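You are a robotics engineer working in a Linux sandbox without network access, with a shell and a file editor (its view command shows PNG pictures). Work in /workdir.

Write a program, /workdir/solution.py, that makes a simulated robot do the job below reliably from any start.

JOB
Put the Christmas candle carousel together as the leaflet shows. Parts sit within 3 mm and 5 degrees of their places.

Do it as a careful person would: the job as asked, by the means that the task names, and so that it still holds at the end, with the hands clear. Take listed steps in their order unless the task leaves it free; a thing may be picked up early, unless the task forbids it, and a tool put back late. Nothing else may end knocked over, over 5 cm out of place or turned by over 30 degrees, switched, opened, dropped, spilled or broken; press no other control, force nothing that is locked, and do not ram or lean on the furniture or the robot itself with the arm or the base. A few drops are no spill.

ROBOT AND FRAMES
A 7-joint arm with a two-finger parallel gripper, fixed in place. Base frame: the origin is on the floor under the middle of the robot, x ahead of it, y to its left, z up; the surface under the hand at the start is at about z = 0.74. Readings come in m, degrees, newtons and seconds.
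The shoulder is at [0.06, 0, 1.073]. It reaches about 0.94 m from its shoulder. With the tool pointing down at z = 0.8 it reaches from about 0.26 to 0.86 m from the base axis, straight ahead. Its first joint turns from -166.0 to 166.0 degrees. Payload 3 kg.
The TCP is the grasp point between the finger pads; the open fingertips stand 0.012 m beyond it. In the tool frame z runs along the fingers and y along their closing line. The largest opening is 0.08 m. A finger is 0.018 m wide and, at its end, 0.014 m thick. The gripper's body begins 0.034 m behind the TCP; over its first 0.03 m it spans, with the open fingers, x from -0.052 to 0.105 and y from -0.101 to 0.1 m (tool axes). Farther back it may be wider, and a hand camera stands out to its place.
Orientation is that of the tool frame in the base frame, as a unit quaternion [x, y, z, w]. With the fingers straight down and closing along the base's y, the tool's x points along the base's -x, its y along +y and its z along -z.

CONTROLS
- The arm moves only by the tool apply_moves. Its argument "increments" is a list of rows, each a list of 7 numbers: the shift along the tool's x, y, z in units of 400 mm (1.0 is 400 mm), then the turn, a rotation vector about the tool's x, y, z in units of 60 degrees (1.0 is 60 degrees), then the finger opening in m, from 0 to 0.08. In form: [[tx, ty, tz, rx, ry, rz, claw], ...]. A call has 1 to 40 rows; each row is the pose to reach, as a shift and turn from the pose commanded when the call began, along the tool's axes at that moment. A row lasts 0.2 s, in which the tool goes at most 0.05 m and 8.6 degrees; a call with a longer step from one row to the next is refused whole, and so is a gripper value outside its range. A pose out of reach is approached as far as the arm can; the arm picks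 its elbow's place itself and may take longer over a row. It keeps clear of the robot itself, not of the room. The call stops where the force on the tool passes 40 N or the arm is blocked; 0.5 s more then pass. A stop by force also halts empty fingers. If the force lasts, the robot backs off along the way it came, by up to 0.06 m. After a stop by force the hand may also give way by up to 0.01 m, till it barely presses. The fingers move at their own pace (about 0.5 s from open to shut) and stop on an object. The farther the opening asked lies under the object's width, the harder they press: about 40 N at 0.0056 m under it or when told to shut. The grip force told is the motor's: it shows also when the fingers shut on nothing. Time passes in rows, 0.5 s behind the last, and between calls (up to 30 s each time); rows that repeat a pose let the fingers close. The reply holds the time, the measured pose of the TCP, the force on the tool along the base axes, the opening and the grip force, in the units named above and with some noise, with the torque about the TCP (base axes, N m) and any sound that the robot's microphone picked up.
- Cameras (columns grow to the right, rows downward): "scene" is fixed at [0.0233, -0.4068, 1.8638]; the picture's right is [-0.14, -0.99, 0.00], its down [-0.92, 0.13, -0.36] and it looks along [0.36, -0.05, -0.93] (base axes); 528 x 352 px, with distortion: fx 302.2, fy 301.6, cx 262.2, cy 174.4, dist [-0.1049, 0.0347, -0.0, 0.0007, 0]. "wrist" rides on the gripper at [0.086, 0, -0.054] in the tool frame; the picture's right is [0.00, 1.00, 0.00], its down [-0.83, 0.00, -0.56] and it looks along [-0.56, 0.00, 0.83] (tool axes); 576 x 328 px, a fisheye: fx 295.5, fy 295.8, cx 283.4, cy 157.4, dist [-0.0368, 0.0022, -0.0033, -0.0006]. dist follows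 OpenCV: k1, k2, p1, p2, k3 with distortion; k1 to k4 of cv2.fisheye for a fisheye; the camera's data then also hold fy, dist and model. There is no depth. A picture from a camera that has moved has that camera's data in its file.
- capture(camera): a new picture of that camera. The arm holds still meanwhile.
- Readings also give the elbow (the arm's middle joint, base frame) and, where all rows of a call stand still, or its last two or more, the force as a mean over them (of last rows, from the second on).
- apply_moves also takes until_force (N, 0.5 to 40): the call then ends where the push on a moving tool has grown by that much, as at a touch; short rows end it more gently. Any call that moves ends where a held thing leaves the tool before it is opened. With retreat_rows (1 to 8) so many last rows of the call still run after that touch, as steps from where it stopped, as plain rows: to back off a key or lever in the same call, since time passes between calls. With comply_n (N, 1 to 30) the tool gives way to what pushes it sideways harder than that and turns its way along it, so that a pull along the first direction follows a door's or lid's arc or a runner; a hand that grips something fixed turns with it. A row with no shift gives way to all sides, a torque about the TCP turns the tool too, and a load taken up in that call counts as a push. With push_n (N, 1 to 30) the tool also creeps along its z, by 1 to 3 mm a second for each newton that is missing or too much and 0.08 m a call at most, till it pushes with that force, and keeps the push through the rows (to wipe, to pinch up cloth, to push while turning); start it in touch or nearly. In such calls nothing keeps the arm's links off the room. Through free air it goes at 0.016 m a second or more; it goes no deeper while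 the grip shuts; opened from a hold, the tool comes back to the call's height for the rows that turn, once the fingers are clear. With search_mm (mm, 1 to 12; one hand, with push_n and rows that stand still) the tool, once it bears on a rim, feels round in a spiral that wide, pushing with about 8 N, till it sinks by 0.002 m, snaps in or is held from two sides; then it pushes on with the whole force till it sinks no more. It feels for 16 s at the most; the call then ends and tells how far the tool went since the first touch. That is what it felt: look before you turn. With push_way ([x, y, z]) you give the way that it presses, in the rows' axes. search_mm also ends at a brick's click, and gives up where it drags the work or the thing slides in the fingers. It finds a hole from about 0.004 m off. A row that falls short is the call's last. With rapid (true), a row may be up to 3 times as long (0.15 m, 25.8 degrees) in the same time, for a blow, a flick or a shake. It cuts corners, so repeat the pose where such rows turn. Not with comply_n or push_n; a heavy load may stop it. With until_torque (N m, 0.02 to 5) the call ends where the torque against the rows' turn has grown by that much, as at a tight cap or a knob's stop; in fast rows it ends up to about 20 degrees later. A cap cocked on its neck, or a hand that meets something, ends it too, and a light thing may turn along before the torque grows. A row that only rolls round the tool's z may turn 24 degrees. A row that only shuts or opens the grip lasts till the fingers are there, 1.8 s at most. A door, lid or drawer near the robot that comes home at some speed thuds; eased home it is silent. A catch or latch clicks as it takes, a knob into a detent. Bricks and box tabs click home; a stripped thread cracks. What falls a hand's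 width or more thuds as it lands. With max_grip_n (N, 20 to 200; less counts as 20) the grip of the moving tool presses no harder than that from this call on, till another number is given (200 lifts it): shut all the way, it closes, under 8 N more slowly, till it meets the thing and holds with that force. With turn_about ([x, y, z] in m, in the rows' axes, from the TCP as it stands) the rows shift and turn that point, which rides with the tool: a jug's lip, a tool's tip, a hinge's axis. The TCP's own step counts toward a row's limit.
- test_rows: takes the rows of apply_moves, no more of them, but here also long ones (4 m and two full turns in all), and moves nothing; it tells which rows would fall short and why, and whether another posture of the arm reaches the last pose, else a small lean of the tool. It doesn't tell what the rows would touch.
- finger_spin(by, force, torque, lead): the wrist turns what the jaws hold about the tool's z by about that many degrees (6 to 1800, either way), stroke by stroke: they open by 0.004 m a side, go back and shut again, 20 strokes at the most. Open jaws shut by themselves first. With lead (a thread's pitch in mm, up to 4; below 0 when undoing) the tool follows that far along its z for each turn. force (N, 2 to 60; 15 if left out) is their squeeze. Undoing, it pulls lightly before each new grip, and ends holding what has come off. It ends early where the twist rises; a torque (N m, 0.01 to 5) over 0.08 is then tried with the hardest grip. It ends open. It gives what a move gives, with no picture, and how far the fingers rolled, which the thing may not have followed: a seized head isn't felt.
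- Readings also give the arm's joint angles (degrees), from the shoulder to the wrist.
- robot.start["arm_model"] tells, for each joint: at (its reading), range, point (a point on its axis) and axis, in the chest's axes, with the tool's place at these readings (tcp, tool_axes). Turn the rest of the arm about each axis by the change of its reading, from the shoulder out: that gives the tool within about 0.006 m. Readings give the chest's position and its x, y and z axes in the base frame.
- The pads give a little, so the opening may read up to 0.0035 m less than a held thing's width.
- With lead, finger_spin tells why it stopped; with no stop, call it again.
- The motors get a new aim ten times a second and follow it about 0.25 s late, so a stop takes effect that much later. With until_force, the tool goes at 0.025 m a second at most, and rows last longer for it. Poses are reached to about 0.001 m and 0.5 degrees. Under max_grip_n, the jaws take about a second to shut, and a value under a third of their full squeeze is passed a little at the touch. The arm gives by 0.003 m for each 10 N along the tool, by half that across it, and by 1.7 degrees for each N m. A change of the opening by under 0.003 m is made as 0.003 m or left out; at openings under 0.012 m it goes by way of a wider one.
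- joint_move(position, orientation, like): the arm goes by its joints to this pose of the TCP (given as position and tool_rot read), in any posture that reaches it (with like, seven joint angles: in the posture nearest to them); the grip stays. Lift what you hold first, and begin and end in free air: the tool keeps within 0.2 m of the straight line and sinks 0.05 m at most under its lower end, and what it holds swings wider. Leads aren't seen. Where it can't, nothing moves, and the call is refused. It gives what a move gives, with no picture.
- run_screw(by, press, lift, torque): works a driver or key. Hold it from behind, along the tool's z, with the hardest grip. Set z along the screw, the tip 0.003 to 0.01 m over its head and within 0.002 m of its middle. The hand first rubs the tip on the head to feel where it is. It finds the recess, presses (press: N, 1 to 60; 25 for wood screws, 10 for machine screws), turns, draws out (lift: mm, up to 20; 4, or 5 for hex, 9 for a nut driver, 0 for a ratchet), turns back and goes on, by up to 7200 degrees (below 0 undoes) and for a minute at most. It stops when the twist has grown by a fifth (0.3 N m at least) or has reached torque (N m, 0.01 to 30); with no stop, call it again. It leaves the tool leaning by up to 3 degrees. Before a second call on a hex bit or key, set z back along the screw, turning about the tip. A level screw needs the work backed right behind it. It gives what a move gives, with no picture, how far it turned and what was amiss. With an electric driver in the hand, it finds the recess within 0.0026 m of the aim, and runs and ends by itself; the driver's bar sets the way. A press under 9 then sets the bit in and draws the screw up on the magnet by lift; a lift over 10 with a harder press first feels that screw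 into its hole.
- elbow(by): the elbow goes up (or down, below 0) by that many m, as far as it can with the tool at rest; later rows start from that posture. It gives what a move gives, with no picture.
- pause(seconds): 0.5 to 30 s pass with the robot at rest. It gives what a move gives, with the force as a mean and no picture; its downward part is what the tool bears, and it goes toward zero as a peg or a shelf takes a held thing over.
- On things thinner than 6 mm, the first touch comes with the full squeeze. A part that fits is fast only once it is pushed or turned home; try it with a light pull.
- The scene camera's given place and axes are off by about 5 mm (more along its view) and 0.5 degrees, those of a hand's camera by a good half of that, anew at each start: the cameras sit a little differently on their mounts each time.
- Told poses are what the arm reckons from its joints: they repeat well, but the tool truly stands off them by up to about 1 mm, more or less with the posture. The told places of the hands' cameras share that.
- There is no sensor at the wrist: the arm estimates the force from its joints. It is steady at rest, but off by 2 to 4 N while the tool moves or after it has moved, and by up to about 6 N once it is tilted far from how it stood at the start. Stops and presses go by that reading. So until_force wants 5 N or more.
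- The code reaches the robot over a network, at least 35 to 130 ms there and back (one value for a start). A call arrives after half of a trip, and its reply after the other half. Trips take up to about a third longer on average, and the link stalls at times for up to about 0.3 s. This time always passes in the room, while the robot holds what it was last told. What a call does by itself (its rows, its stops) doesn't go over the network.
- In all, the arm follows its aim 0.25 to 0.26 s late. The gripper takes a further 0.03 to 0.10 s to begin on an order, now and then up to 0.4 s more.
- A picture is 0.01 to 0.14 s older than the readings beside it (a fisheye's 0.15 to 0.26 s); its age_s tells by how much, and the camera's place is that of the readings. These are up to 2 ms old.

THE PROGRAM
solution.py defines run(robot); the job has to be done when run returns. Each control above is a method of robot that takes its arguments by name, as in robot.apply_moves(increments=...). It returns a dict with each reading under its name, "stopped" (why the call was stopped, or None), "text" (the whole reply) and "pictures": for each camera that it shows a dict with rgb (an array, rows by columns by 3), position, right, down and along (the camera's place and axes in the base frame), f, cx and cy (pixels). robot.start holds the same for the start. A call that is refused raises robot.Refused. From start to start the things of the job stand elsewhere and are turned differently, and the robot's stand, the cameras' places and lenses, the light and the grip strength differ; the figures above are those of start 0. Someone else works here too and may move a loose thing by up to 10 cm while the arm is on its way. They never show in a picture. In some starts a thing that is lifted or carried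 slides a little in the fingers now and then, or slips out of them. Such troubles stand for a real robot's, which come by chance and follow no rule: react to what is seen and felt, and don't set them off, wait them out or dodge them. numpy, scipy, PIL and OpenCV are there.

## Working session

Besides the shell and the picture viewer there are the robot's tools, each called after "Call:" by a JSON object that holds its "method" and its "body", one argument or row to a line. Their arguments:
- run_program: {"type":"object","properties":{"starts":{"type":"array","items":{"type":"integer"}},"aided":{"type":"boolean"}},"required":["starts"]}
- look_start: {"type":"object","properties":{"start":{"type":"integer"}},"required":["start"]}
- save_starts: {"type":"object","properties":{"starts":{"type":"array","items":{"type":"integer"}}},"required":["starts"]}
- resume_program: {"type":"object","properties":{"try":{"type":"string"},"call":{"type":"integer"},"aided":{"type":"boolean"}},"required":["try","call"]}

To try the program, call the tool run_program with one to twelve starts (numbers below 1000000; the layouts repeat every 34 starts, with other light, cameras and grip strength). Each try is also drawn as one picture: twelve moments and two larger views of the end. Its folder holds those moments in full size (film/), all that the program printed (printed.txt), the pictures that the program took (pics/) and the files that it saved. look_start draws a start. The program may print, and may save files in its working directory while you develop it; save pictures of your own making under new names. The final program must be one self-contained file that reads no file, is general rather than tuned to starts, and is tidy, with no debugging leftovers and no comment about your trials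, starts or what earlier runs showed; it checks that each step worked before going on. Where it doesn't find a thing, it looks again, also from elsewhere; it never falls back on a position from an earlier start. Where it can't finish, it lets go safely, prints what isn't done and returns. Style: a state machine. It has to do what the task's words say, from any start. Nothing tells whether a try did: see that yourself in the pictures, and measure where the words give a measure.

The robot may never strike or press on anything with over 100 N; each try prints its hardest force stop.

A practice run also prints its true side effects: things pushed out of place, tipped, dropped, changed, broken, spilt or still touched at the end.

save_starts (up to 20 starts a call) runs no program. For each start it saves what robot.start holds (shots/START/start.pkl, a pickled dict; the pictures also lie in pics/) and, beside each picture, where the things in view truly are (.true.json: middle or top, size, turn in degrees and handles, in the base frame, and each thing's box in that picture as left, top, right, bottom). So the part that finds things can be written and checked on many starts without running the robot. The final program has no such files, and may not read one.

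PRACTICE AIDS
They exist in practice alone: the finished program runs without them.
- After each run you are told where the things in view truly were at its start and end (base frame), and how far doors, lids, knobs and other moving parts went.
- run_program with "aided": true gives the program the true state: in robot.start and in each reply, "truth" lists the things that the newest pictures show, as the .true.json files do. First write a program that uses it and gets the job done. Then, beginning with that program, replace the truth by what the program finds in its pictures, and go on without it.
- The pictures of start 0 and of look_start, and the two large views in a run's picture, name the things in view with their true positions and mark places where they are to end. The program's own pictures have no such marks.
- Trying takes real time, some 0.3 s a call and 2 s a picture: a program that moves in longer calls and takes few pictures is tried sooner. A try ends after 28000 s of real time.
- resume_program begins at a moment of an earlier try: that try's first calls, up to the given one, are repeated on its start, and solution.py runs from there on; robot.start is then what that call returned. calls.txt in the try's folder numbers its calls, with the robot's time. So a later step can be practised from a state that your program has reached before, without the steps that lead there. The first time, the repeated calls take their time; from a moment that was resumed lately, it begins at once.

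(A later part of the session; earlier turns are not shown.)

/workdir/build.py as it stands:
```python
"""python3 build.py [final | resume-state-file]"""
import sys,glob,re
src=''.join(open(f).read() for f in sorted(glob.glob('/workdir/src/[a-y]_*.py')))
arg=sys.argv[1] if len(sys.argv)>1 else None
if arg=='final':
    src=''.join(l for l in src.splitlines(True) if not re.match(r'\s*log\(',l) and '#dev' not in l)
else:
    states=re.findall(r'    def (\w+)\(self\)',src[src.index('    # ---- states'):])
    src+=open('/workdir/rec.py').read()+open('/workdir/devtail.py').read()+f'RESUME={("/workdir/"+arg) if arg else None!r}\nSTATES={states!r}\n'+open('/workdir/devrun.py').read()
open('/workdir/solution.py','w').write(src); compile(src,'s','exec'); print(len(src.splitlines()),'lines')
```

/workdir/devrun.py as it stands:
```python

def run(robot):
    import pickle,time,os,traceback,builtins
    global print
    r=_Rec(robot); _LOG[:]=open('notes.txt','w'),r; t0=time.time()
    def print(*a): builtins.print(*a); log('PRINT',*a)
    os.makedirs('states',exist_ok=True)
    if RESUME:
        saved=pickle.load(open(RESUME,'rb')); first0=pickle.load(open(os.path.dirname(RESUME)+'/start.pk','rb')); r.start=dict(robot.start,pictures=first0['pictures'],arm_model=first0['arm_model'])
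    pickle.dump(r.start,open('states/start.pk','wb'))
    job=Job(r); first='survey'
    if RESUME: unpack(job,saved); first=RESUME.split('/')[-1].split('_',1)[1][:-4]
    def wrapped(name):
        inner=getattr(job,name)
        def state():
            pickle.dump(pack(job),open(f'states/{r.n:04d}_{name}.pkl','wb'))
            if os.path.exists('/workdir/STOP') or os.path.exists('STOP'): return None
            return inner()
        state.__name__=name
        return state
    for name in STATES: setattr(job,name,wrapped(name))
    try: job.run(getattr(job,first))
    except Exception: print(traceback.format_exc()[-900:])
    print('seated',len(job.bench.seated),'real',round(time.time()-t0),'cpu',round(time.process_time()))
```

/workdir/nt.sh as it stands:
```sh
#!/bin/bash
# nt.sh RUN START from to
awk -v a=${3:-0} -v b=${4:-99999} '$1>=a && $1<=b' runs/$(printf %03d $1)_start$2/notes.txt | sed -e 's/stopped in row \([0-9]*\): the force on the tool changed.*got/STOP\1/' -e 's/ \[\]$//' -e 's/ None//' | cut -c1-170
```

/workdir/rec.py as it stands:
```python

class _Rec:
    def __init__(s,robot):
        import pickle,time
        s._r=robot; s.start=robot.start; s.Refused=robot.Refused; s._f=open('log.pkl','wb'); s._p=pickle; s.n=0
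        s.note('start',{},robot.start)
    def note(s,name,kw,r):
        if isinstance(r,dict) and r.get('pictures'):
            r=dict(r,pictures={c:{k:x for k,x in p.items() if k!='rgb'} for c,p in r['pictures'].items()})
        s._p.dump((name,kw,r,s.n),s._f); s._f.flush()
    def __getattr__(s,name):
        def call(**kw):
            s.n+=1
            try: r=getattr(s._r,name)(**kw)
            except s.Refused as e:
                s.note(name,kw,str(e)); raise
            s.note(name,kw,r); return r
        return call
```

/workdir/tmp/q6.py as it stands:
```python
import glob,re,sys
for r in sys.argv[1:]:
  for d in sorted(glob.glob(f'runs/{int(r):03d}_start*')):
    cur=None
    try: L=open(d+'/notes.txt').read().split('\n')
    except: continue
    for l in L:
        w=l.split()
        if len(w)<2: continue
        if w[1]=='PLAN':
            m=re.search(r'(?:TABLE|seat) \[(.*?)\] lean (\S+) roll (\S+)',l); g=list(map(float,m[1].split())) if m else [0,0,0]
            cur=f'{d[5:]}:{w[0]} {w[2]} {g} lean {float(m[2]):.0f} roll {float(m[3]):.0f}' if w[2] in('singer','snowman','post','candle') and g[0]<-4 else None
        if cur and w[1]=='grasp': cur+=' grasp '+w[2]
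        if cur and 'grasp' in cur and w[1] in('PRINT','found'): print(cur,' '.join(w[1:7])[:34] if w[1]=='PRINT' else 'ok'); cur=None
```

```bash
cd /workdir && cat src/i_job.py
```

```text
# ---------------------------------------------------------------- the job

# How far a part usually lies off its hold: mm along, and degrees about, the camera's heading, the closing line and the vertical.
HOLD_SLACKS = {name: slack for names, slack in (
    (("singer", "snowman"), (0.08, 0.3, 0.6, 0.7, 0.03, 0.5)),
    (("post", "candle"), (0.6, 0.3, 0.6, 0.7, 0.03, 0.5)),
    (("turntable", "cross", "hub"), (0.6, 0.3, 0.8, 0.7, 1.2, 0.5)),
    (("vane",), (0.15, 0.3, 1.2, 0.7, 0.4, 0.7)),
) for name in names}


class Job:
    """A state machine: each state is a method that returns the next one."""

    PATIENCE, ROUNDS = 8, 80
    # Where each try at a seat aims, in mm along and across the camera's view.
    NUDGES = ((0.3, 0), (0.8, 0), (1.5, 0), (-0.6, 0), (2.3, 0), (3.1, 0), (-1.5, 0), (0.3, 0.7), (0.3, -0.7), (-2.5, 0))

    def __init__(self, robot):
        self.robot, self.arm = robot, Arm(robot)
        self.scene = View(robot.start["pictures"]["scene"])
        self.bench = Bench(table_top([self.scene]))
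        self.planner = Planner(self.arm.kinematics, self.bench)
        self.mount = inverse(self.arm.tool) @ View.told(robot.start["pictures"]["wrist"])
        self.centred = False
        self.plan = self.held = self.gripped = None
        self.pokes = self.rounds = 0
        self.destination = self.arm.tool
        self.random = np.random.default_rng(0)

    @property
    def troubles(self):
        """How often things went wrong since a part was last seated."""
        return len(self.planner.mishaps)

    def run(self, state):
        while state:
            try:
                state = state()
            except (Trouble, self.robot.Refused, ValueError, IndexError) as trouble:
                print(f"{state.__name__}: {trouble}")
                log(__import__("traceback").format_exc()[-700:]) if isinstance(trouble, (ValueError, IndexError)) else 0
                self.planner.mishaps.append(self.destination)
                state = None if state == self.finish else self.finish if self.troubles > self.PATIENCE + 3 else self.recover
        for step in STEPS:
            count = sum(seat not in self.bench.seated for seat in step)
            if count:
                print(f"Not done: {count} x {' or '.join(step[0].names)} on the {step[0].carrier}")

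    # ---- looking

    def look(self):
        self.arm.rest()
        picture = self.robot.capture(camera="wrist")["pictures"]["wrist"]
        margin = 1.5 if self.bench.bodies else 4
        view = View(picture, self.arm.tool @ self.mount, self.arm.tool, self.arm.opening, margin, self.bench.table)
        if self.held is not None:
            self.check_grip()
            view.hand.append(Body(self.plan.part.name, self.plan.part.shape, view.tool @ self.held))
        return view

    def overlook(self, point, yaw=0):
        """A view of a point on the table from high above."""
        shoulder, height = self.arm.kinematics.shoulder, 0.39 if self.held is None else 0.47
        bearing, distance = heading(point[:2] - shoulder[:2]), np.linalg.norm(point[:2] - shoulder[:2])
        for limit in (0.56, 0.5, 0.44):
            radius = np.clip(distance, 0.44, limit) if yaw else np.clip(distance - 0.12, 0.33, limit)
            lean = -20 if yaw else np.clip(np.degrees(np.arctan2(distance - radius, height)) - 29, -22, 15)
            axes = hand_axes(bearing + yaw, lean)
            eye = shoulder * (1, 1, 0) + radius * toward(bearing) + (TABLE + height) * Z
            tool = pose(eye - axes @ self.mount[:3, 3], axes)
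            joints, strain = self.arm.kinematics.postures([tool])
            if np.isfinite(strain[0]):
                break
        self.travel(tool, joints[0], TABLE + 0.29)
        return self.look()

    def look_round(self, point, spread=0.13):
        left = np.cross(Z, unit(point * (1, 1, 0)))
        return [self.overlook(point + side * left + self.jitter()) for side in (-spread, spread)]

    def tour(self):
        """Views of the whole table."""
        table = self.bench.table
        middle, along = table.mean(0), unit(max(np.diff(table, axis=0), key=np.linalg.norm))
        back = along[::-1] * (1, -1) * np.sign(along[::-1] * (1, -1) @ middle)
        front, left = middle + back * ((table - middle) @ back).min(), back[::-1] * (-1, 1)
        stations = ((0.3, 0.14, 0), (0.42, 0.38, 0), (0.14, 0.38, 0), (-0.14, 0.38, 0), (-0.42, 0.38, 0),
                    (-0.3, 0.14, 0), (-0.1, 0.22, -85), (0.1, 0.22, 85))
        return [self.overlook(front + side * left + depth * back + self.jitter()[:2], yaw) for side, depth, yaw in stations]

    def jitter(self):
        """Makes a repeated look come from elsewhere."""
        return self.random.uniform(-0.025, 0.025, 3) * min(self.troubles, 3)

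    def expect(self, views, body):
        if not self.bench.locate(views, body):
            if body in self.bench.loose(*GRIPS):
                self.bench.bodies.remove(body)
            raise Trouble(f"the {body.name} is not where it was")

    def check_grip(self):
        if self.held is not None and self.arm.opening < 0.4 * self.plan.grip.width:
            self.held = self.bench.in_hand = None
            raise Trouble(f"the {self.plan.part.name} has left the fingers")

    def slipping(self):
        """Whether the fingers have closed in on a thinner place of the part."""
        return self.arm.opening < self.plan.grip.width - 0.8 * MM

    def measure_hold(self, view):
        """Finds how the part lies in the fingers now. One view tells little of depth, so a slide has to be plain."""
        load = view.hand[-1]
        expected, best, slid = view.tool @ self.gripped, load.pose, False
        upright = pose(view.tool[:3, 3], hand_axes(heading(view.tool[:3, 1]) - 90))
        quality = max(0.2, agreement([view], load, self.bench.bodies))
        usual = np.multiply(HOLD_SLACKS[load.name], (1, 1 if self.centred else 7, 1, 1, 1, 1))
        slides = [(drop, (0.6, 0.3, 2, 0.7, 0.3, 0.5), 2, 0.12 + drop / 600) for drop in range(0, 40, 4)]
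        notes = [quality] #dev
        for drop, slack, tries, doubt in [(0, usual, 1, 0.02), *slides, (0, (3, 0.5, 3, 2, 6, 1), 8, 0.16)]:
            if quality + doubt < 0.9:
                load.expect(shifted(expected, -drop * MM * Z), slack, upright)
                result = refit([view], load, self.bench.bodies, 0.75, tries) - doubt
                notes.append(result + doubt) #dev
                if result > quality:
                    best, quality, slid = load.pose, result, slack is not usual
        notes = [notes[0], (notes + [0])[1], max([0] + notes[2:12]), (notes + [0] * 13)[12]] #dev
        load.pose = best
        change = inverse(view.tool) @ best @ inverse(self.held)
        log("hold", change[:3, 3] / MM, np.degrees(spin_of(change)), np.array(notes + [slid]), 'foot', (change @ self.held - self.held)[:3, 3] / MM, self.arm.opening / MM)
        if not self.centred and quality > 0.7:
            # The fingers centre what they hold, so a sideways offset is the camera's.
            centring, self.centred = pose(-change[1, 3] * Y), True
            self.mount, change = centring @ self.mount, centring @ change
        self.held = change @ self.held
        if slid:
            self.gripped = self.held
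        self.plan.part.pose = load.pose = view.tool @ self.held

    # ---- moving

    def load(self):
        """Points of the held part in the tool's frame."""
        return np.zeros((0, 3)) if self.held is None else place(self.held, self.plan.part.shape.points[::5])

    def travel(self, goal, joints, floor=TABLE + 0.12):
        self.destination = goal
        for _ in range(5):
            up, stops, down = self.planner.route((self.arm.aim, self.arm.joints), (goal, joints), self.load(), floor)
            self.arm.move(*up[1:])
            if self.arm.swing(stops):
                return self.arm.move(*down[1:], until_force=15)
        raise Trouble("the arm does not take the postures foreseen")

    def target(self, height=0.0):
        """The tool's pose with the held part that high above its goal."""
        goal = self.plan.goal
        if self.plan.seat:
            return self.bench.carrier(self.plan.seat).pose @ shifted(goal, height * Z) @ inverse(self.held)
        return shifted(goal, height * Z) @ inverse(self.held)

    def height(self):
        return (self.arm.tool - self.target())[2, 3]

    def lower(self, height, step, force):
        """Goes straight down to that height above the goal, or till the part bears on something."""
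        way = self.target(height)[2, 3] - self.arm.aim[2, 3]
        if way < 0:
            self.arm.glide(shifted(self.arm.aim, way * Z), step=step, until_force=force)
        log("lower", force, (self.arm.tool - self.target())[:3, 3] / MM, self.arm.force, bool(self.arm.stopped))

    def let_go(self):
        self.arm.fingers(max(self.arm.opening, self.plan.grip.width) + PLAY, 3)
        self.plan.part.pose, self.held, self.bench.in_hand = self.arm.tool @ self.held, None, None
        self.bench.bodies.append(self.plan.part)
        self.arm.move(stand_off(self.arm.aim), step=0.015)

    def shove(self, body, grip, motions):
        """Grips a thing where it stands and takes it, with all that is on it, through some motions; all in its own frame."""
        above = stand_off(body.pose @ grip)
        self.arm.fingers(0.04)
        self.travel(above, self.arm.kinematics.postures([above])[0][0])
        self.expect([self.look()], body)
        self.arm.move(body.pose @ grip, until_force=10)
        self.arm.fingers(0.014, 4)
        if self.arm.opening > 0.026:
            raise Trouble(f"the fingers missed the {body.name}")
        self.arm.move(*(body.pose @ motion @ grip for motion in motions), step=0.006)
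        self.arm.fingers(0.034, 3)
        self.arm.move(stand_off(self.arm.aim), step=0.015)
        self.bench.move(body, body.pose @ motions[-1] @ inverse(body.pose))
        self.expect([self.look()], body)
        return self.choose

    def adopt(self, plan):
        if np.isinf(plan.cost):
            raise Trouble(f"there is no way to handle the {plan.part.name}")
        self.plan, self.pokes = plan, 0
        if plan.seat:
            self.plan = plan._replace(goal=inverse(self.bench.carrier(plan.seat).pose) @ plan.goal)
        log("PLAN", plan.part.name, plan.part.centre, plan.cost, 'seat' if plan.seat else 'TABLE', plan.grip.after[:3, 3] / MM, 'lean', np.degrees(np.arcsin(-0.999 * plan.grip.after[2, 0])), 'roll', apart(plan.grip.before, plan.grip.after)[1], plan.pick_joints, plan.goal_joints)
        return self.approach if self.held is None else self.carry

    def find_again(self, part):
        self.bench.bodies.remove(part)
        self.bench.review(self.look_round(part.centre))
        log("found", [(body.centre, Rotation.from_matrix(body.pose[:3, :3]).as_euler("xyz", True).round()) for body in self.bench.bodies[-1:]])
        return self.choose

    # ---- states

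    def survey(self):
        """Finds the table and all on it, and fits the camera's place on the hand."""
        bench, shoulder = self.bench, self.arm.kinematics.shoulder[:2]
        views = [self.overlook(shoulder + 0.48 * unit(bench.table.mean(0) - shoulder))]
        bench.table = table_top([self.scene] + views)
        views += self.tour()
        bench.table = table_top(views)
        for view in views:
            view.table = bench.table
        for _ in range(2):
            bench.bodies = []
            bench.seek(views)
            standing = [body for body in bench.named("base", *GRIPS) if body.name != "vane" and body.pose[2, 2] > 0.99]
            for body in standing:
                spot = pose((*body.position[:2], 0), turn(Z, heading(body.pose[:3, 0])))
                body.expect(spot @ resting(body.shape, *RESTS[body.name][0]), (5, 5, 0.01, 0.01, 0.01, 8))
            self.mount = self.mount @ fit(views, standing, bench.bodies, (5, 3, 2), (4, 4, 4, 0.5, 0.5, 0.5))
        log("survey", len(bench.bodies), self.mount[:3, 3] / MM, min(agreement(views, b, bench.bodies) for b in bench.bodies))
        return self.choose

    def choose(self):
        """Makes room where that is needed, and otherwise plans the next part of the leaflet."""
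        bench, planner, seats = self.bench, self.planner, self.bench.open_seats()
        self.rounds += 1
        if self.troubles > self.PATIENCE or self.rounds > self.ROUNDS:
            return self.finish
        if not seats:
            return self.inspect
        names = [name for name in seats[0].names if bench.loose(name)]
        if not names or not bench.named(seats[0].carrier):
            raise Trouble(f"not in sight: {', '.join(bench.missing())}")
        for part in filter(planner.crowded, bench.loose(*GRIPS)):
            plan = planner.detour(part)
            if np.isfinite(plan.cost) and self.troubles < 4:
                return self.adopt(plan)
        if planner.base_shift().any() and self.troubles < 4:
            return self.pull
        if seats[0] in ROTOR["turntable"] and planner.spin_for(seats):
            return self.spin
        return self.adopt(planner.fill(seats, names))

    def pull(self):
        """Slides the base into easy reach by an empty candle cup."""
        base, shoulder = self.bench.named("base")[0], self.arm.kinematics.shoulder
        cups = [seat.frame for seat in CUPS if seat not in self.bench.seated]
        cup = min(cups, key=lambda frame: np.linalg.norm((base.pose @ frame)[:3, 3] - shoulder))
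        log("PULL", self.planner.base_shift() / MM)
        return self.shove(base, cup @ pose(0.018 * Z, hand_axes(180)), [pose(self.planner.base_shift() @ base.pose[:3, :3])])

    def spin(self):
        """Turns the turntable by its shaft till an empty peg faces the arm."""
        turntable, degrees = self.bench.named("turntable")[0], self.planner.spin_for(self.bench.open_seats())
        outward = heading(-local(turntable.pose, self.arm.kinematics.shoulder))
        log("SPIN", degrees)
        return self.shove(turntable, pose(0.128 * Z, hand_axes(outward + 45 - degrees / 2)),
                          [pose(axes=turn(Z, share * degrees)) for share in (0.5, 1)])

    def approach(self):
        """Looks at the part from close by and sets the open fingers round it."""
        part, grip = self.plan.part, self.plan.grip
        planned = settled(part) @ grip.before
        self.arm.fingers(grip.span + PLAY)
        self.travel(stand_off(planned), self.plan.pick_joints)
        views = [self.look()]
        self.expect(views, part)
        tool = settled(part) @ grip.before
        if np.any(np.greater(apart(planned, tool), (0.01, 10))):
            return self.choose
        self.arm.move(stand_off(tool))
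        self.arm.move(tool, step=0.01, until_force=10)
        self.expect(views + [self.look()], part)
        distance, bend = apart(tool, settled(part) @ grip.before)
        if distance > 0.01 or bend > 20:
            raise Trouble(f"the {part.name} does not lie as it seemed to")
        if distance > 1.5 * MM:
            self.arm.move(settled(part) @ grip.before, step=0.003, until_force=10)
        return self.draw if any(grip is loose for loose in LOOSE_GRIPS) else self.pick

    def draw(self):
        """Draws a vane along the table till the hand can reach it."""
        self.arm.fingers(self.plan.grip.width, 3)
        way = (self.plan.goal - self.plan.part.pose)[:3, 3] * (1, 1, 0)
        self.arm.move(shifted(self.arm.aim, way), step=0.006, until_force=10)
        self.arm.fingers(self.plan.grip.width + PLAY, 3)
        self.arm.move(stand_off(self.arm.aim), step=0.015)
        return self.find_again(self.plan.part)

    def pick(self):
        """Grips the part, only lightly while it may wedge against the table, lifts it and sees how it lies in the fingers."""
        part, grip = self.plan.part, self.plan.grip
        self.arm.fingers(0, 4, LIGHT_SQUEEZE)
        offset = inverse(self.arm.tool) @ settled(part) @ grip.before
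        log("grasp", self.arm.opening / MM, offset[:3, 3] / MM, np.degrees(spin_of(offset)), self.arm.force)
        if not max(0.4 * grip.width, grip.width - 4 * MM) < self.arm.opening < grip.width + 6 * MM:
            raise Trouble(f"the fingers missed the {part.name}")
        self.held = self.gripped = pose(offset[:3, 3] * (1, 0, 1), spin(spin_of(offset) * Y)) @ inverse(grip.after)
        self.plan = self.plan._replace(grip=grip._replace(width=min(grip.width, self.arm.opening)))
        self.bench.bodies.remove(part)
        self.bench.in_hand = part.name
        self.arm.move(shifted(self.arm.aim, 0.05 * Z), step=0.01, max_grip_n=FULL_SQUEEZE)
        self.measure_hold(self.look())
        way = self.planner.way_out(self.arm.aim, self.load(), self.arm.opening)
        if way.any():
            self.arm.move(shifted(self.arm.aim, way), step=0.005, until_force=8)
        return self.carry

    def carry(self):
        goal = self.target(0.045 + self.plan.seat.depth if self.plan.seat else 0.04)
        self.travel(goal, self.arm.kinematics.solve([goal], [self.plan.goal_joints], 16)[0][0])
        return self.align if self.plan.seat else self.set_down

    def align(self):
        """Comes down to just above the seat, comparing the held part with the carrier on the way."""
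        seat = self.plan.seat
        for gap in (8 * MM, 3 * MM):
            view = self.look()
            if self.slipping():
                raise Trouble(f"the {self.plan.part.name} is slipping out")
            self.expect([view], self.bench.carrier(seat))
            self.measure_hold(view)
            ahead = turn(Z, heading(self.arm.tool[:3, 1]) - 90)
            goal = shifted(self.target(seat.depth + gap), ahead @ (*self.NUDGES[self.pokes], 0) * MM)
            if apart(self.arm.aim, goal)[1] > 20:
                raise Trouble(f"the {self.plan.part.name} or its seat has turned")
            above = shifted(goal, max(0, self.arm.aim[2, 3] - goal[2, 3]) * Z)
            self.arm.move(above, goal, step=0.01, degrees=4, rest=1, until_force=12)
        return self.push

    def push(self):
        """Feels whether the part enters, and only then presses it home."""
        depth = self.plan.seat.depth
        self.lower(depth - 8 * MM, 1.2 * MM, 6)
        if self.height() < depth - 6.3 * MM:
            for force, gap in ((7, 0.8 * MM), (16, 2.8 * MM)):
                self.lower(-force * 0.5 * MM, 2 * MM, force)
                if self.height() < gap:
                    return self.release
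        self.pokes += 1
        self.arm.move(shifted(self.arm.aim, (depth + 0.02 - self.height()) * Z), step=0.006)
        if self.pokes == len(self.NUDGES):
            raise Trouble(f"the {self.plan.part.name} does not go in")
        return self.align

    def release(self):
        """Lets go and sees whether the part sits."""
        seat, part = self.plan.seat, self.plan.part
        self.let_go()
        part.pose, self.bench.seated[seat] = self.bench.carrier(seat).pose @ self.plan.goal, part
        views = [self.look()]
        self.bench.locate(views, part if part.name in ROTOR else self.bench.carrier(seat))
        if not self.bench.confirm(views, seat):
            raise Trouble(f"the {part.name} does not plainly sit")
        if seat.carrier != "hub":
            # The base stands on the table, so a height that it seems to have is the camera's error.
            self.mount = shifted(self.mount, 0.4 * (self.bench.named("base")[0].position[2] - TABLE) * Z)
        log("SEATED", part.name, "pokes", self.pokes, self.mount[2, 3] / MM)
        self.planner.mishaps.clear()
        return self.choose

    def set_down(self):
        self.measure_hold(self.look())
        self.arm.move(self.target(self.height()), step=0.01)
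        self.lower(0, 2 * MM, 6)
        self.let_go()
        return self.find_again(self.plan.part)

    def recover(self):
        """Backs away and looks at how things are now, near by at first and then all over the table."""
        self.arm.rest()
        spot = self.arm.tool[:3, 3]
        self.check_grip()
        if self.held is None and self.arm.claw < self.arm.opening + MM:
            self.arm.fingers(self.arm.opening + PLAY / 2, 3)
        if spot[2] < TABLE + 0.25:
            self.arm.glide(stand_off(self.arm.aim), step=0.015)
        if not self.bench.bodies:
            return self.survey
        self.bench.review(self.look_round(spot))
        if self.bench.missing() or self.troubles % 3 == 0:
            views = self.tour()
            for seat in self.bench.open_seats():
                for part in self.bench.loose(*seat.names):
                    self.bench.bodies.remove(part)
            self.bench.review(views)
        return self.choose if self.held is None else self.reconsider

    def reconsider(self):
        """Plans anew with the part in the hand; where the hold is in doubt, the part is laid down, to be gripped afresh."""
        part, seats = self.plan.part, self.bench.open_seats()
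        self.measure_hold(self.look())
        hold = [self.plan.grip._replace(after=inverse(self.held))]
        plan = None
        if seats and part.name in seats[0].names and self.troubles < 3 and self.pokes < len(self.NUDGES) and not self.slipping():
            plan = self.planner.best([part], self.planner.seat_goals(seats), hold)
        if plan is None or np.isinf(plan.cost):
            plan = self.planner.best([part], self.planner.table_goals(part), hold)
        return self.adopt(plan)

    def inspect(self):
        self.bench.review(self.look_round(self.bench.named("base")[0].centre, 0.2))
        return self.choose if self.bench.open_seats() else self.finish

    def finish(self):
        """Puts down whatever is still held and lifts the hand clear."""
        if self.held is not None:
            self.arm.glide(shifted(self.arm.aim, (TABLE - self.arm.aim[2, 3]) * Z), step=0.004, until_force=6)
            self.let_go()
        while self.arm.tool[2, 3] < TABLE + 0.27:
            self.arm.move(stand_off(self.arm.aim))


def run(robot):
    job = Job(robot)
    job.run(job.survey)
```

```bash
cd /workdir && python3 tmp/q6.py 32 2>&1 | tail -20; ./nt.sh 32 9 | grep TEST | head -30; python3 build.py runs/031_start160/states/0219_choose.pkl
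```

```text
032_start9:59 snowman [-4.39, 0.0, 18.48] lean 45 roll 0 grasp 23.10 ok
032_start9:89 snowman [-4.83, 0.0, 18.42] lean -65 roll 0 grasp 23.10 ok
032_start9:148 snowman [-5.47, 0.0, 40.35] lean 87 roll 0 grasp 17.80 ok
032_start9:177 snowman [-4.66, 0.0, 18.44] lean 70 roll 0 grasp 22.70 ok
032_start9:255 candle [-9.61, 0.0, 58.0] lean -65 roll 0 grasp 12.90 ok
032_start9:286 candle [-9.92, 0.0, 58.0] lean 55 roll 0 grasp 12.90 ok
032_start9:347 post [-6.91, 0.0, 9.93] lean -55 roll 0 grasp 18.20 ok
032_start9:377 post [-4.93, 0.0, 96.95] lean 87 roll 0 grasp 16.80 ok
59 TEST snowman 1 25.21
89 TEST snowman 7 25.34
119 TEST snowman 12 inf
119 TEST snowman 14 30.13
148 TEST snowman 24 35.71
177 TEST snowman 23 inf
177 TEST snowman 27 inf
177 TEST snowman 22 inf
177 TEST snowman 2 inf
177 TEST snowman 6 inf
177 TEST snowman 3 25.36
235 TEST candle 4 27.73
250 TEST candle 12 25.77
255 TEST candle 7 24.72
286 TEST candle 2 6.62
347 TEST post 12 26.83
377 TEST post 4 27.92
406 TEST post 7 inf
2173 lines
```

```bash
cd /workdir && cat src/h_plan.py
```

```text
# ---------------------------------------------------------------- planning

# The tool's pose in the part's frame and the part's width between the fingers, both before and after they shut, and a price.
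Grip = namedtuple("Grip", "before after span width cost")
# A part's pose in a seat or, with no seat, on the table.
Goal = namedtuple("Goal", "seat pose cost")
Plan = namedtuple("Plan", "cost part grip pick_joints seat goal goal_joints")
PLAY, STANDOFF, ARM_RADIUS = 10 * MM, 60 * MM, 70 * MM


def skin(xs, ys, zs, spacing):
    """Points on the faces of a box; sizes in mm."""
    grid = np.stack(np.meshgrid(*(np.linspace(a, b, 2 + int(abs(b - a) / spacing)) for a, b in (xs, ys, zs))), -1)
    outer = np.ones(grid.shape[:3], bool)
    outer[1:-1, 1:-1, 1:-1] = False
    return grid[outer] * MM


FINGER_POINTS = np.vstack([skin((-9, 9), (0, 14), (-10, 12), 6), skin((-10, 10), (6, 20), (-20, -14), 7),
                           skin((-10, 10), (10, 27), (-34, -25), 7)])
HAND_POINTS = np.vstack([skin((-21, 21), (-101, 101), (-60, -34), 9), skin((-31, 31), (-102, 102), (-100, -68), 12),
                         skin((-52, -20), (-16, 16), (-82, -46), 9), skin((72, 106), (-15, 15), (-90, -53), 9),
                         skin((30, 72), (-15, 15), (-100, -78), 12), skin((-44, 44), (-90, 44), (-210, -106), 14)])
BALL_POINTS = unit(skin((-1, 1), (-1, 1), (-1, 1), 1.5))
SIGHT = np.linspace(0.2, 0.9, 12)[:, None]


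def grips(spot, width, cost, azimuths=range(0, 360, 15), leans=(0, 15, -15, 30, -30, 45),
          frames=(np.eye(4),), rolls=(0,), pitch=0):
    """Grips at a spot (mm) in each frame.

    `rolls` are angles about its x axis that the shutting fingers put right; the table then tips the part by `pitch`."""
    result = []
    for frame, azimuth, lean, roll in itertools.product(frames, azimuths, leans, rolls):
        tool = pose(turn(Z, azimuth) @ spot * MM, hand_axes(azimuth, lean))
        askew = pose(axes=turn(X, roll) @ turn(Y, pitch * (abs(roll) > 10)))
        price = cost + (lean / 35) ** 2 + (roll / 16) ** 2
        result.append(Grip(frame @ askew @ tool, frame @ tool, width * MM, width * MM, price))
    return result


def lying_grips(name, *stations):
    """Grips, as low as the table allows, for a round part that lies with its x axis downward.

    The stations, the surest first, give in mm a height on the part (negative: reached from the foot) and the width there."""
    rest, result = resting(SHAPES[name], *FALLS[name][0]), []
    for rank, (height, width) in enumerate(stations):
        for azimuth, leans in ((0, (35, 45, 55, 70, 90, 115)), (180, (-55, -65, -90, -115))):
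            for grip in grips((0, 0, height), width, 1 + 2 * rank ** 2, (azimuth,), leans, [pose() if height > 0 else UPENDED]):
                rise = TABLE + 1.8 * MM - place(rest @ grip.before, FINGER_POINTS)[:, 2].min()
                tool = shifted(grip.before, rise * rest[2, :3])
                result.append(grip._replace(before=tool, after=tool))
    return result


BLOCK, TAB = pose((22 * MM, 0, 6.8 * MM)), pose((0, 0, -16 * MM), turn(X, 180))
FLANKS = [BLOCK @ pose(axes=turn(X, roll)) for roll in (90, -90)]
FLAT_TABS = [pose((0, 0, -13 * MM), turn(X, roll) @ turn(Z, 90)) for roll in (90, -90)]
ROOT, WAIST = BLADE @ pose((15.6 * MM, 0, -2.1 * MM), turn(Y, -6)), BLADE @ pose((63 * MM, 0, 0), turn(X, 13))
GRIPS = {
    "turntable": grips((0, 0, 122), 16, 0),
    "singer": grips((0, 0, 46), 16, 0, leans=(0, 20, 35, 40, 45)),
    "snowman": grips((0, 0, 41), 17.6, 0, leans=(0, 20, 35, 40, 45)),
    "post": grips((0, 0, 97), 17.6, 0),
    "cross": grips((0, 0, 14), 13, 0, (0,), (0,), ring(38, 4)) + grips((0, 0, 16), 13, 1.5, (0, 180), (0, 15, -15), ring(38, 4)),
    "candle": grips((0, 0, 55), 13.6, 0),
    "hub": grips((0, 0, 17), 53.8, 0),
    "vane": [grip for height in (7, 9) for grip in grips((0, 0, height), 11.6, (height - 7) / 4, (0,), (0, 10, -10), (BLOCK,),
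                                                         (0, 7, -7, 14, -14, 19, 25, 30), 3.5)],
}

# All grips, with those that serve only to lay a part down elsewhere.
ALL_GRIPS = GRIPS | {
    "turntable": GRIPS["turntable"] + grips((0, 0, 75), 16, 1, (0, 15, -15), (50, 56, 62, 106)),
    "singer": GRIPS["singer"] + grips((0, 0, 46), 16, 1, leans=(-15, -30))
    + lying_grips("singer", (16.5, 24), (-4, 24), (48, 16)),
    "snowman": GRIPS["snowman"] + grips((0, 0, 41), 17.6, 1, leans=(-15, -30))
    + lying_grips("snowman", (19, 24), (-5, 24), (41, 17.6)),
    "post": GRIPS["post"] + lying_grips("post", (97, 17.6), (-10, 19.6)),
    "candle": GRIPS["candle"] + lying_grips("candle", (58, 13.6), (-8, 13.6)),
    "hub": GRIPS["hub"] + grips((0, 0, 22), 53.8, 1, leans=(35, -55))
    + grips((0, 0, -1), 53.8, 1, (0, 180), (35, -55), (UPENDED,)),
    "vane": GRIPS["vane"] + grips((0, 0, 8), 11.6, 0.5, (0, 180), (0, 10, -10, 22, -22, 34, -34), (BLOCK,), (0, 10, -10, 20, 30))
    + grips((0, 0, 7), 13.2, 0.5, (0, 180), (0, 15, -15), FLANKS, (0, 14, -14))
    + grips((0, 0, 9), 13.2, 1, (0, 180), (25, -25, 40, -40, 55), FLANKS)
    + grips((0, 0, 10), 11.6, 0.5, (0, 180), (0, 22, -22, 34, -34, 50), (BLOCK @ UPENDED,), (8,))
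    + grips((0, 0, 14.4), 39.9, 1, (90, 270), (0,), (ROOT,))
    + grips((0, 0, 16.9), 39.9, 2, (90, 270), (20, -20, 38, -38), (ROOT,))
    + grips((0, 0, 0), 9.6, 0.5, (90, 270), (0, 20, -20, 40, 55, 62, 68), (TAB,))
    + grips((0, 0, 10.7), 9.6, 1.5, (0, 180), (0,), FLAT_TABS, (11, -11)),
}

# Grips that only draw a vane along the table: they flank its blade where it narrows, or pinch it where it stands on edge.
LOOSE_GRIPS = [grip for height in range(5, 11) for grip in grips(
    (0, 0, height), 30.5, height / 2, (0, 180), (0, 18, -18, 30, -30, 40, -40, 50), (WAIST, WAIST @ pose(axes=turn(X, 150))))]
LOOSE_GRIPS += [grip._replace(span=16 * MM) for roll in (90, -90) for grip in grips(
    (0, 0, 12), 2, 4, (0, 180), (0, 25, -25, 45), (BLADE @ pose(82 * MM * X, turn(X, roll - 25)),))]

# The rests in which a part may be let go on the table, with prices.
RELEASES = {"cross": {(0, 0, 0): 0}} | {name: {(0, 0, 0): 0, falls[0]: 20} for name, falls in FALLS.items()} | {
    "vane": {(-25, 12, 1): 0, (-18, 12, 1): 0.3, (-50, 12, 1): 1, (-8, 10, 1): 1.5, (20, 12, 1): 2, (38, 14, 1): 3,
             (-70, 17, 1): 2, (-82, 19, 1): 3.5, (-90, 12, 1): 6, (89, -11, 1): 20, (172, 0, 1): 20, (180, 0, 1): 20},
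}


class Relief:
    """The heights of all that stands on the table, grown sideways by each of several margins."""

    CELL, MARGINS, COSTS = 2 * MM, np.array([2, 4, 8, 20]) * MM, np.array([np.inf, 3.0, 1.0, 0.25, 0.0])

    def __init__(self, bodies, table):
        self.corner = table.min(0) - 0.05
        self.size = ((table.max(0) + 0.05 - self.corner) / self.CELL).astype(int)
        heights = np.full(self.size, TABLE, np.float32)
        edges = [place(body.pose, body.shape.points) for body in bodies]
        self.edges = KDTree(np.vstack([np.zeros((0, 3)), *edges]))
        for body, points in zip(bodies, edges):
            low, high = np.transpose(self.cells(np.array([points.min(0), points.max(0)])))
            cells, eye = pixel_grid(low, high + 1, 1), body.centre + 100 * Z
            rays = unit(np.insert(self.corner + cells * self.CELL, 2, TABLE, 1) - eye)
            heights[tuple(cells.T)] = np.maximum(heights[tuple(cells.T)], eye[2] + rays[:, 2] * cast([body], eye, rays)[0])
        self.maps = [cv2.dilate(heights, cv2.getStructuringElement(cv2.MORPH_ELLIPSE, (2 * round(margin / self.CELL) + 1,) * 2))
                     for margin in self.MARGINS]

    def cells(self, points):
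        cells = np.clip((points[..., :2] - self.corner) / self.CELL + 0.5, 0, self.size - 1).astype(int)
        return cells[..., 0], cells[..., 1]

    def cost(self, points, headroom=1.0):
        """The price of each set of points for coming near things; `headroom` is the share of a margin needed above them."""
        cells = self.cells(points)
        return self.COSTS[sum((points[..., 2] - heights[cells]).min(-1) > max(MM, headroom * margin)
                              for heights, margin in zip(self.maps, self.MARGINS))]

    def arm_cost(self, kinematics, joints):
        """Like cost, for a chain of balls round the wrist and forearm; slim things count by their distance from the centres."""
        _, points, axes = kinematics.forward(joints)
        elbow, wrist = points[:, 3], points[:, 5]
        centres = np.stack([points[:, 6] - 0.1 * axes[:, 6], wrist + 0.065 * axes[:, 5], wrist - 0.065 * axes[:, 5],
                            *(wrist + share * (elbow - wrist) for share in (0, 0.15, 0.3, 0.5, 0.7))], 1)
        gaps = self.edges.query(centres, distance_upper_bound=2 * ARM_RADIUS)[0].min(1) - ARM_RADIUS
        return np.maximum(self.COSTS[np.searchsorted(self.MARGINS, gaps)],
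                          self.cost((centres[:, :, None] + ARM_RADIUS * BALL_POINTS).reshape(len(joints), -1, 3)))


def placed(tools, points):
    return points @ tools[:, :3, :3].transpose(0, 2, 1) + tools[:, None, :3, 3]


def finger_points(openings):
    finger = FINGER_POINTS + np.reshape(openings, (-1, 1, 1)) / 2 * Y
    return np.concatenate([finger, finger * (1, -1, 1)], 1)


def clearance(body, point):
    """How far a body is from a point, seen from above."""
    return np.linalg.norm((place(body.pose, body.shape.points) - point)[:, :2], axis=1).min()


def stand_off(tool):
    """The pose from which the open fingers slide down along their pads to this one."""
    return shifted(tool, STANDOFF * unit(Z - tool[2, 1] * tool[:3, 1]))


class Planner:
    """Chooses parts, grips, seats and ways so that the arm is at ease and keeps clear of things."""

    SPIN_COST, DETOUR_COST, HIGH_COST = 1.0, 3.5, 5.0
    ELBOW_ROOM, BASE_REACH = 0.25, (0.425, 0.712)

    def __init__(self, kinematics, bench):
        self.kinematics, self.bench = kinematics, bench
        self.mishaps = []

    def relief(self, without=(), extra=()):
        return Relief([body for body in (*self.bench.bodies, *extra) if body not in without], self.bench.table)

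    def rate(self, relief, tools, openings):
        """The price of each tool pose, and the posture in which the arm stands off from it."""
        _, first, back = np.unique(np.round(tools.reshape(-1, 16) + 0.1234567, 4), axis=0, return_index=True, return_inverse=True)
        tools, openings = tools[first], openings[first]
        costs, joints = np.full(len(tools), np.inf), np.zeros((len(tools), 7))
        for part in np.array_split(np.flatnonzero(tools[:, 2, 2] < -0.3), 1 + len(tools) // 300):
            costs[part] = (relief.cost(placed(tools[part], finger_points(openings[part])), 0)
                           + relief.cost(placed(tools[part], HAND_POINTS), 0.5))
        free = np.flatnonzero(np.isfinite(costs))
        if len(free):
            low, low_strain = self.kinematics.postures(tools[free])
            above = np.array([stand_off(tool) for tool in tools[free]])
            joints[free], strain = self.kinematics.solve(above, low, 16)
            strain = np.maximum(strain, low_strain)
            costs[free] += strain + np.maximum(0, strain - 3) ** 2 + relief.arm_cost(self.kinematics, low)
            costs[free[np.isinf(relief.cost(placed(above, HAND_POINTS), 0.5))]] = np.inf
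        return (costs + self.wariness(tools))[back], joints[back]

    def wariness(self, tools):
        """A price on poses like those at which things have gone wrong again and again."""
        repeats = sum(np.exp(-np.sum(((tools - mishap) / (0.5, 0.5, 0.5, 0.15)) ** 2, (1, 2))) for mishap in self.mishaps)
        return 2 * np.maximum(0, repeats - 0.7)

    def rate_picks(self, part, choices, without=(), extra=()):
        """Like rate, for grips on a part that lies on the table; the camera should see the part on the way."""
        before, after, spans, _, prices = map(np.array, zip(*choices))
        relief, tools = self.relief([part, *without], extra), settled(part) @ before
        costs, joints = self.rate(relief, tools, spans + PLAY)
        if part.pose[2, 2] > 0.95:
            # A vane that stands in a slot jams there if the fingers roll it.
            costs[np.abs(before - after).max((1, 2)) > 0.01] = np.inf
        sight = placed(tools, SIGHT * (0.086, 0, -0.054)) + SIGHT * STANDOFF * Z
        return costs + prices + 3 * (relief.cost(sight) > 1), joints

    def rate_goals(self, goals, choices, without):
        """Like rate, for each goal and each grip."""
        _, after, _, widths, _ = map(np.array, zip(*choices))
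        tools = np.concatenate([goal.pose @ after for goal in goals])
        costs, joints = self.rate(self.relief(without), tools, np.tile(widths + PLAY, len(goals)))
        return costs.reshape(len(goals), -1) + [[goal.cost] for goal in goals], joints

    def best(self, parts, goals, choices):
        """The cheapest plan to bring one of some like parts to one of the goals."""
        goal_costs, goal_joints = self.rate_goals(goals, choices, parts if len(parts) == 1 else ())
        plans = []
        for part in parts:
            pick_costs, pick_joints = self.rate_picks(part, choices) if part in self.bench.bodies else (0.0, [None])
            costs = goal_costs + pick_costs
            goal, grip = np.unravel_index(costs.argmin(), costs.shape)
            plans.append(Plan(costs.min(), part, choices[grip], pick_joints[grip], *goals[goal][:2], goal_joints[costs.argmin()]))
        return cheapest(plans)

    def turn_costs(self, name, frame, seats):
        """For each seat of the turntable or hub, and each 15 degrees of its turn: how much dearer it is to fill than at best."""
        riders = [rider for body in self.bench.named(name) for rider in self.bench.stack(body)]
        relief = self.relief(riders, [Body(name, SHAPES[name], frame)])
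        first = ROTOR[name][0]
        _, after, _, widths, prices = map(np.array, zip(*GRIPS[first.names[-1]]))
        tools = np.concatenate([frame @ turned @ first.frame @ after for turned in ring(0, 24)])
        costs = np.minimum(20, (self.rate(relief, tools, np.tile(widths + PLAY, 24))[0].reshape(24, -1) + prices).min(1))
        return np.array([np.roll(costs, -round(heading(seat.frame[:3, 0]) / 15)) for seat in seats]) - costs.min()

    def spin_for(self, seats):
        """By how many degrees to turn the turntable so that a figure's seat is easy to reach."""
        costs = self.turn_costs("turntable", self.bench.carrier(seats[0]).pose, seats)
        turns = wrap(15.0 * np.arange(24))
        best = np.argmin(np.minimum(costs, self.SPIN_COST).sum(0) + np.abs(turns) / 2000)
        return turns[best] if costs[:, 0].min() > self.SPIN_COST else 0.0

    def base_shift(self):
        """The roomiest shift that brings all candle cups of the base within easy reach; zero if there is no need."""
        base = self.bench.named("base")[0]
        inward = (self.kinematics.shoulder - base.position) * (1, 1, 0)
        excess = np.linalg.norm(inward) - np.clip(np.linalg.norm(inward), *self.BASE_REACH)
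        if excess == 0 or all(seat in self.bench.seated for seat in CUPS):
            return np.zeros(3)
        fixed = self.bench.named("leaflet", "vane rack", "post rack")
        shifts = [(excess + 0.012 * np.sign(excess)) * (unit(inward) + side * np.cross(Z, unit(inward)))
                  for side in (0, 0.25, -0.25, 0.5, -0.5)]
        return max(shifts, key=lambda shift: min([0.125] + [clearance(body, base.position + shift) for body in fixed]))

    def seat_goals(self, seats):
        name, carrier = seats[0].names[0], self.bench.carrier(seats[0])
        turns = ring(0, 360 // seats[0].period)
        costs = np.zeros(len(turns))
        if name in ROTOR:
            later = self.turn_costs(name, carrier.pose @ seats[0].frame, ROTOR[name])
            costs = np.minimum(later, self.SPIN_COST if name == "turntable" else np.inf).sum(0)
        return [Goal(seat, carrier.pose @ seat.frame @ turned, cost)
                for seat in seats for turned, cost in zip(turns, costs - costs.min())]

    def table_goals(self, part):
        """Poses for a part at the roomiest spot in easy reach."""
        table, site = self.bench.table, self.bench.named("base")[0].position + self.base_shift()
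        spots = np.insert(pixel_grid(table.min(0), table.max(0), 0.02), 2, TABLE, 1)
        spots = spots[np.linalg.norm(spots - site, axis=1) > self.ELBOW_ROOM + 0.02]
        others = np.vstack([place(body.pose, body.shape.points[::9]) for body in self.bench.bodies if body is not part])
        room = np.minimum(KDTree(others[:, :2]).query(spots[:, :2])[0], inset(table, spots))
        reach = np.linalg.norm((spots - self.kinematics.shoulder)[:, :2], axis=1)
        way = np.linalg.norm(spots - part.centre, axis=1)
        spot = spots[np.argmax(np.minimum(room, 0.13) - 1.5 * (reach - 0.5) ** 2 - 0.03 * way)]
        frames = [(turned @ resting(part.shape, *rest), cost)
                  for turned in ring(0, 12) for rest, cost in RELEASES.get(part.name, {(0, 0, 0): 0.0}).items()]
        return [Goal(None, shifted(frame, (spot - place(frame, part.shape.centre)) * (1, 1, 0)), cost) for frame, cost in frames]

    def pick_costs(self, part, without=(), extra=()):
        return self.rate_picks(part, ALL_GRIPS[part.name], without, extra)[0]

    def lay_aside(self, part, choices=None):
        choices = choices or ALL_GRIPS[part.name]
        handy = [choices[number] for number in np.argsort(self.rate_picks(part, choices)[0])[:20]]
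        return self.best([part], self.table_goals(part), handy)

    def skewed_grips(self, part):
        """Grips turned about the vertical, so that the shutting fingers swing the part round, best into free room."""
        relief, frame = self.relief([part]), settled(part)
        outline = part.shape.outline(frame[2, :3])[0]
        for grip, degrees in itertools.product(ALL_GRIPS[part.name], (18, -18, 36, -36, 54, -54)):
            before = turned_about(grip.before, grip.before[:3, 3], turn(frame[2, :3], degrees))
            x, y, z = local(before, outline).T
            flanks = np.append(y[(np.abs(x) < 10 * MM) & (z < 13 * MM)], (-grip.width / 2, grip.width / 2))
            before = before @ pose((flanks.min() + flanks.max()) / 2 * Y)
            crowding = min(8, relief.cost(place(frame @ before @ inverse(grip.after), outline) + 4 * MM * Z, 0))
            if 10 * MM < grip.width and np.ptp(flanks) + PLAY < 0.08:
                yield grip._replace(before=before, span=np.ptp(flanks), cost=grip.cost + crowding + (degrees / 16) ** 2)

    def remedies(self, part):
        """Plans for a part that is hard to grip: to draw it nearer, grip it askew or lay aside what keeps the hand from it."""
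        hindering = sorted(self.bench.loose(*GRIPS), key=lambda other: np.linalg.norm(other.centre - part.centre))[1:9]
        least = self.pick_costs(part, hindering).min()
        if part.name == "vane" and least > self.HIGH_COST:
            drawn = shifted(settled(part), 0.07 * unit(part.pose[:3, 0] * (1, 1, 0)))
            yield self.best([part], [Goal(None, drawn, 0.0)], LOOSE_GRIPS)
        if np.isinf(least):
            yield self.lay_aside(part, list(self.skewed_grips(part)))
        for other in hindering[::-1]:
            rest = [body for body in hindering if body is not other]
            if self.pick_costs(part, rest).min() <= least + 3.5:
                hindering = rest
        yield from map(self.lay_aside, hindering)

    def detour(self, part):
        """The first step toward a handier place for a part."""
        plan = self.lay_aside(part)
        if plan.cost > self.HIGH_COST:
            plan = cheapest([plan] + [other._replace(cost=other.cost + self.HIGH_COST) for other in self.remedies(part)])
        return plan._replace(cost=plan.cost + self.DETOUR_COST)

    def fill(self, seats, names):
        """The plan for the next of these seats; a part that cannot go straight there makes a detour."""
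        goals, parts = self.seat_goals(seats), self.bench.loose(*names)
        plan = cheapest(self.best(self.bench.loose(name), goals, GRIPS[name]) for name in names)
        if plan.cost < self.HIGH_COST:
            return plan
        seat_cost, detour = self.rate_goals(goals, GRIPS[plan.part.name], parts)[0].min(), cheapest(map(self.detour, parts))
        return detour if detour.cost + seat_cost < plan.cost else plan

    def crowded(self, part):
        """Whether a part lies in the base's way, or will be too near the carousel to be gripped when its turn comes."""
        shift = self.base_shift()
        carousel = Body("carousel", carousel_shape(part.name), shifted(self.bench.named("base")[0].pose, shift))
        if np.linalg.norm(part.centre - carousel.position) > self.ELBOW_ROOM:
            return False
        return (shift.any() and clearance(part, carousel.position) < 0.115
                or self.pick_costs(part, extra=[carousel]).min() > self.pick_costs(part).min() + 3
                or np.isinf(self.pick_costs(part, self.bench.loose(*GRIPS)).min()))

    def way_out(self, tool, load, opening):
        """The roomiest level shift that takes a held part out from under other things; zero if nothing is above it."""
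        relief, points = self.relief(), place(tool, np.vstack([load, finger_points(opening)[0, ::2], HAND_POINTS[::5]]))
        best, most = np.zeros(3), -np.inf
        if np.isfinite(relief.cost(points[:len(load)])):
            return best
        for bearing in range(0, 360, 15):
            shifts = np.arange(0.005, 0.15, 0.005)[:, None, None] * toward(bearing)
            for last in np.flatnonzero(relief.cost(points + shifts) < 1)[:1]:
                swept = np.vstack(points + shifts[:last + 1])
                room = min(body.shape.distance(local(body.pose, swept))[0].min() for body in self.bench.bodies) - 0.1 * MM * last
                if room > most:
                    best, most = shifts[last, 0], room
        log("WAYOUT", best / MM, most / MM)
        return best

    def ladder(self, relief, points, tool, joints):
        """Poses with postures that lead straight up from a tool pose or, if that strains the arm, toward its middle reach."""
        shoulder, rungs = self.kinematics.shoulder, [(tool, joints)]
        easings = np.array(list(itertools.product((0, 0.015, 0.035), (0, 0.25))))
        while tool[2, 3] < TABLE + 0.42:
            outward = (tool[:3, 3] - 0.2 * tool[:3, 2] - shoulder) * (1, 1, 0)
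            aside, upright = unit(0.48 * unit(outward) - outward), spin_of(swing(tool[:3, 2], -Z))
            tools = np.array([pose(tool[:3, 3] + 0.04 * Z + shift * aside, spin(share * upright) @ tool[:3, :3])
                              for shift, share in easings])
            postures, strain = self.kinematics.solve(tools, [joints] * len(tools), 12)
            costs = strain + easings @ (30, 2)
            costs[1:] += 4 * relief.cost(placed(tools[1:], points) - 0.02 * Z)
            costs[np.abs(postures - joints).max(1) > 30] = np.inf
            if np.isinf(costs.min()):
                break
            tool, joints = tools[costs.argmin()], postures[costs.argmin()]
            rungs.append((tool, joints))
        return rungs

    def raised(self, tool, joints):
        """A posture with the hand drawn in and high above the table, at the bearing of a tool pose."""
        bearing = heading(tool[:3, 3] - self.kinematics.shoulder)
        return np.clip(bearing - joints[2], -155, 155), -12, joints[2], 113, 0, 77, joints[6]

    def route(self, start, end, load, floor):
        """Poses up from the start, poses with postures between which the joints swing clear, and poses down to the end."""
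        relief, points = self.relief(), np.vstack([HAND_POINTS, finger_points(0.08)[0], finger_points(0.02)[0], load])
        ladders = [self.ladder(relief, points, *start), self.ladder(relief, points, *end)]
        best, least = None, np.inf
        for detour, height in itertools.product((False, True), np.arange(floor, TABLE + 0.46, 0.04)):
            up, down = (rungs[:1 + sum(tool[2, 3] < height for tool, _ in rungs)] for rungs in ladders)
            stops = [up[-1], down[-1]]
            if detour:
                high = [self.raised(*stop) for stop in stops]
                stops[1:1] = zip(self.kinematics.forward(high)[0], np.array(high))
            path = np.vstack([np.linspace(first[1], second[1], 40) for first, second in zip(stops, stops[1:])])
            nearness = relief.cost(placed(self.kinematics.forward(path)[0], points), 2).max()
            cost = 4 * nearness + 0.3 * relief.arm_cost(self.kinematics, path).max() + 0.5 * detour + height - floor
            if cost < least:
                best, least = ([tool for tool, _ in up], stops, [tool for tool, _ in down[::-1]]), cost
            if cost < 0.5:
                break
        if least > 5:
            raise Trouble("the arm finds no clear way")
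        log("route", least, len(best[1])) if least > 0.5 else 0
        return best


def cheapest(plans):
    return min(plans, key=lambda plan: plan.cost)
```

Call:
{"method": "resume_program", "body": {
  "try": "runs/031_start160",
  "call": 219,
  "aided": true
}}

```text
start 160: the program ran to its end; ended at 2270 s after 1115 calls; force stops 0; side effects: none; picture: runs/033_start160/film.png
truly, at the start (base frame, m): carousel base middle [0.639, 0.321, 0.777], turned -49.0 degrees; carousel turntable middle [0.609, 0.009, 0.814], turned 55.0 degrees; snowman figure middle [0.774, -0.179, 0.766], turned -95.0 degrees; carol singer figure middle [0.88, 0.142, 0.769], turned -64.0 degrees; carol singer figure middle [0.907, -0.002, 0.769], turned -179.0 degrees; carousel post middle [0.698, 0.154, 0.805], turned -45.0 degrees; small candle middle [0.658, 0.114, 0.782], turned -45.0 degrees; carousel post middle [0.733, 0.119, 0.805], turned -45.0 degrees; small candle middle [0.693, 0.079, 0.782], turned -45.0 degrees; carousel post middle [0.768, 0.083, 0.805], turned -45.0 degrees; small candle middle [0.729, 0.044, 0.782], turned -45.0 degrees; carousel post middle [0.804, 0.048, 0.805], turned -45.0 degrees; small candle middle [0.764, 0.009, 0.782], turned -45.0 degrees; carousel cross middle [0.148, 0.513, 0.745], turned 177.0 degrees; fan hub middle [0.312, 0.351, 0.751], turned 45.0 degrees; fan vane middle [0.196, 0.664, 0.747], turned 134.0 degrees
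truly, at the end (base frame, m): carousel base middle [0.639, 0.321, 0.777], turned -49.0 degrees; carousel turntable middle [0.639, 0.321, 0.836], turned -122.0 degrees; snowman figure middle [0.613, 0.337, 0.794], turned 163.0 degrees; carol singer figure middle [0.666, 0.335, 0.797], turned -177.0 degrees; carol singer figure middle [0.648, 0.023, 0.75], turned 15.0 degrees; carousel post middle [0.698, 0.154, 0.805], turned -45.0 degrees; small candle middle [0.555, 0.056, 0.777], turned 157.0 degrees; carousel post middle [0.733, 0.119, 0.805], turned -45.0 degrees; small candle middle [0.584, -0.043, 0.747], turned 10.0 degrees; carousel post middle [0.768, 0.084, 0.805], turned -45.0 degrees; small candle middle [0.674, -0.085, 0.776], turned 77.0 degrees; carousel post middle [0.804, 0.048, 0.805], turned -45.0 degrees; small candle middle [0.764, 0.009, 0.782], turned -45.0 degrees; carousel cross middle [0.148, 0.513, 0.745], turned 177.0 degrees; fan hub middle [0.312, 0.351, 0.751], turned 45.0 degrees; fan vane middle [0.196, 0.664, 0.747], turned 134.0 degrees
pick: the fingers missed the singer
carry: stopped in row 4: the held thing left the tool; the commanded pose is now the measured one
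recover: the singer has left the fingers
pick: stopped in row 4: the held thing left the tool; the commanded pose is now the measured one
recover: the singer has left the fingers
pick: stopped in row 5: the held thing left the tool; the commanded pose is now the measured one
recover: the candle has left the fingers
Not done: 1 x singer or snowman on the turntable
Not done: 4 x post on the base
Not done: 1 x cross on the base
Not done: 4 x candle on the base
Not done: 1 x hub on the turntable
Not done: 6 x vane on the hub
seated 3 real 1769 cpu 391
```

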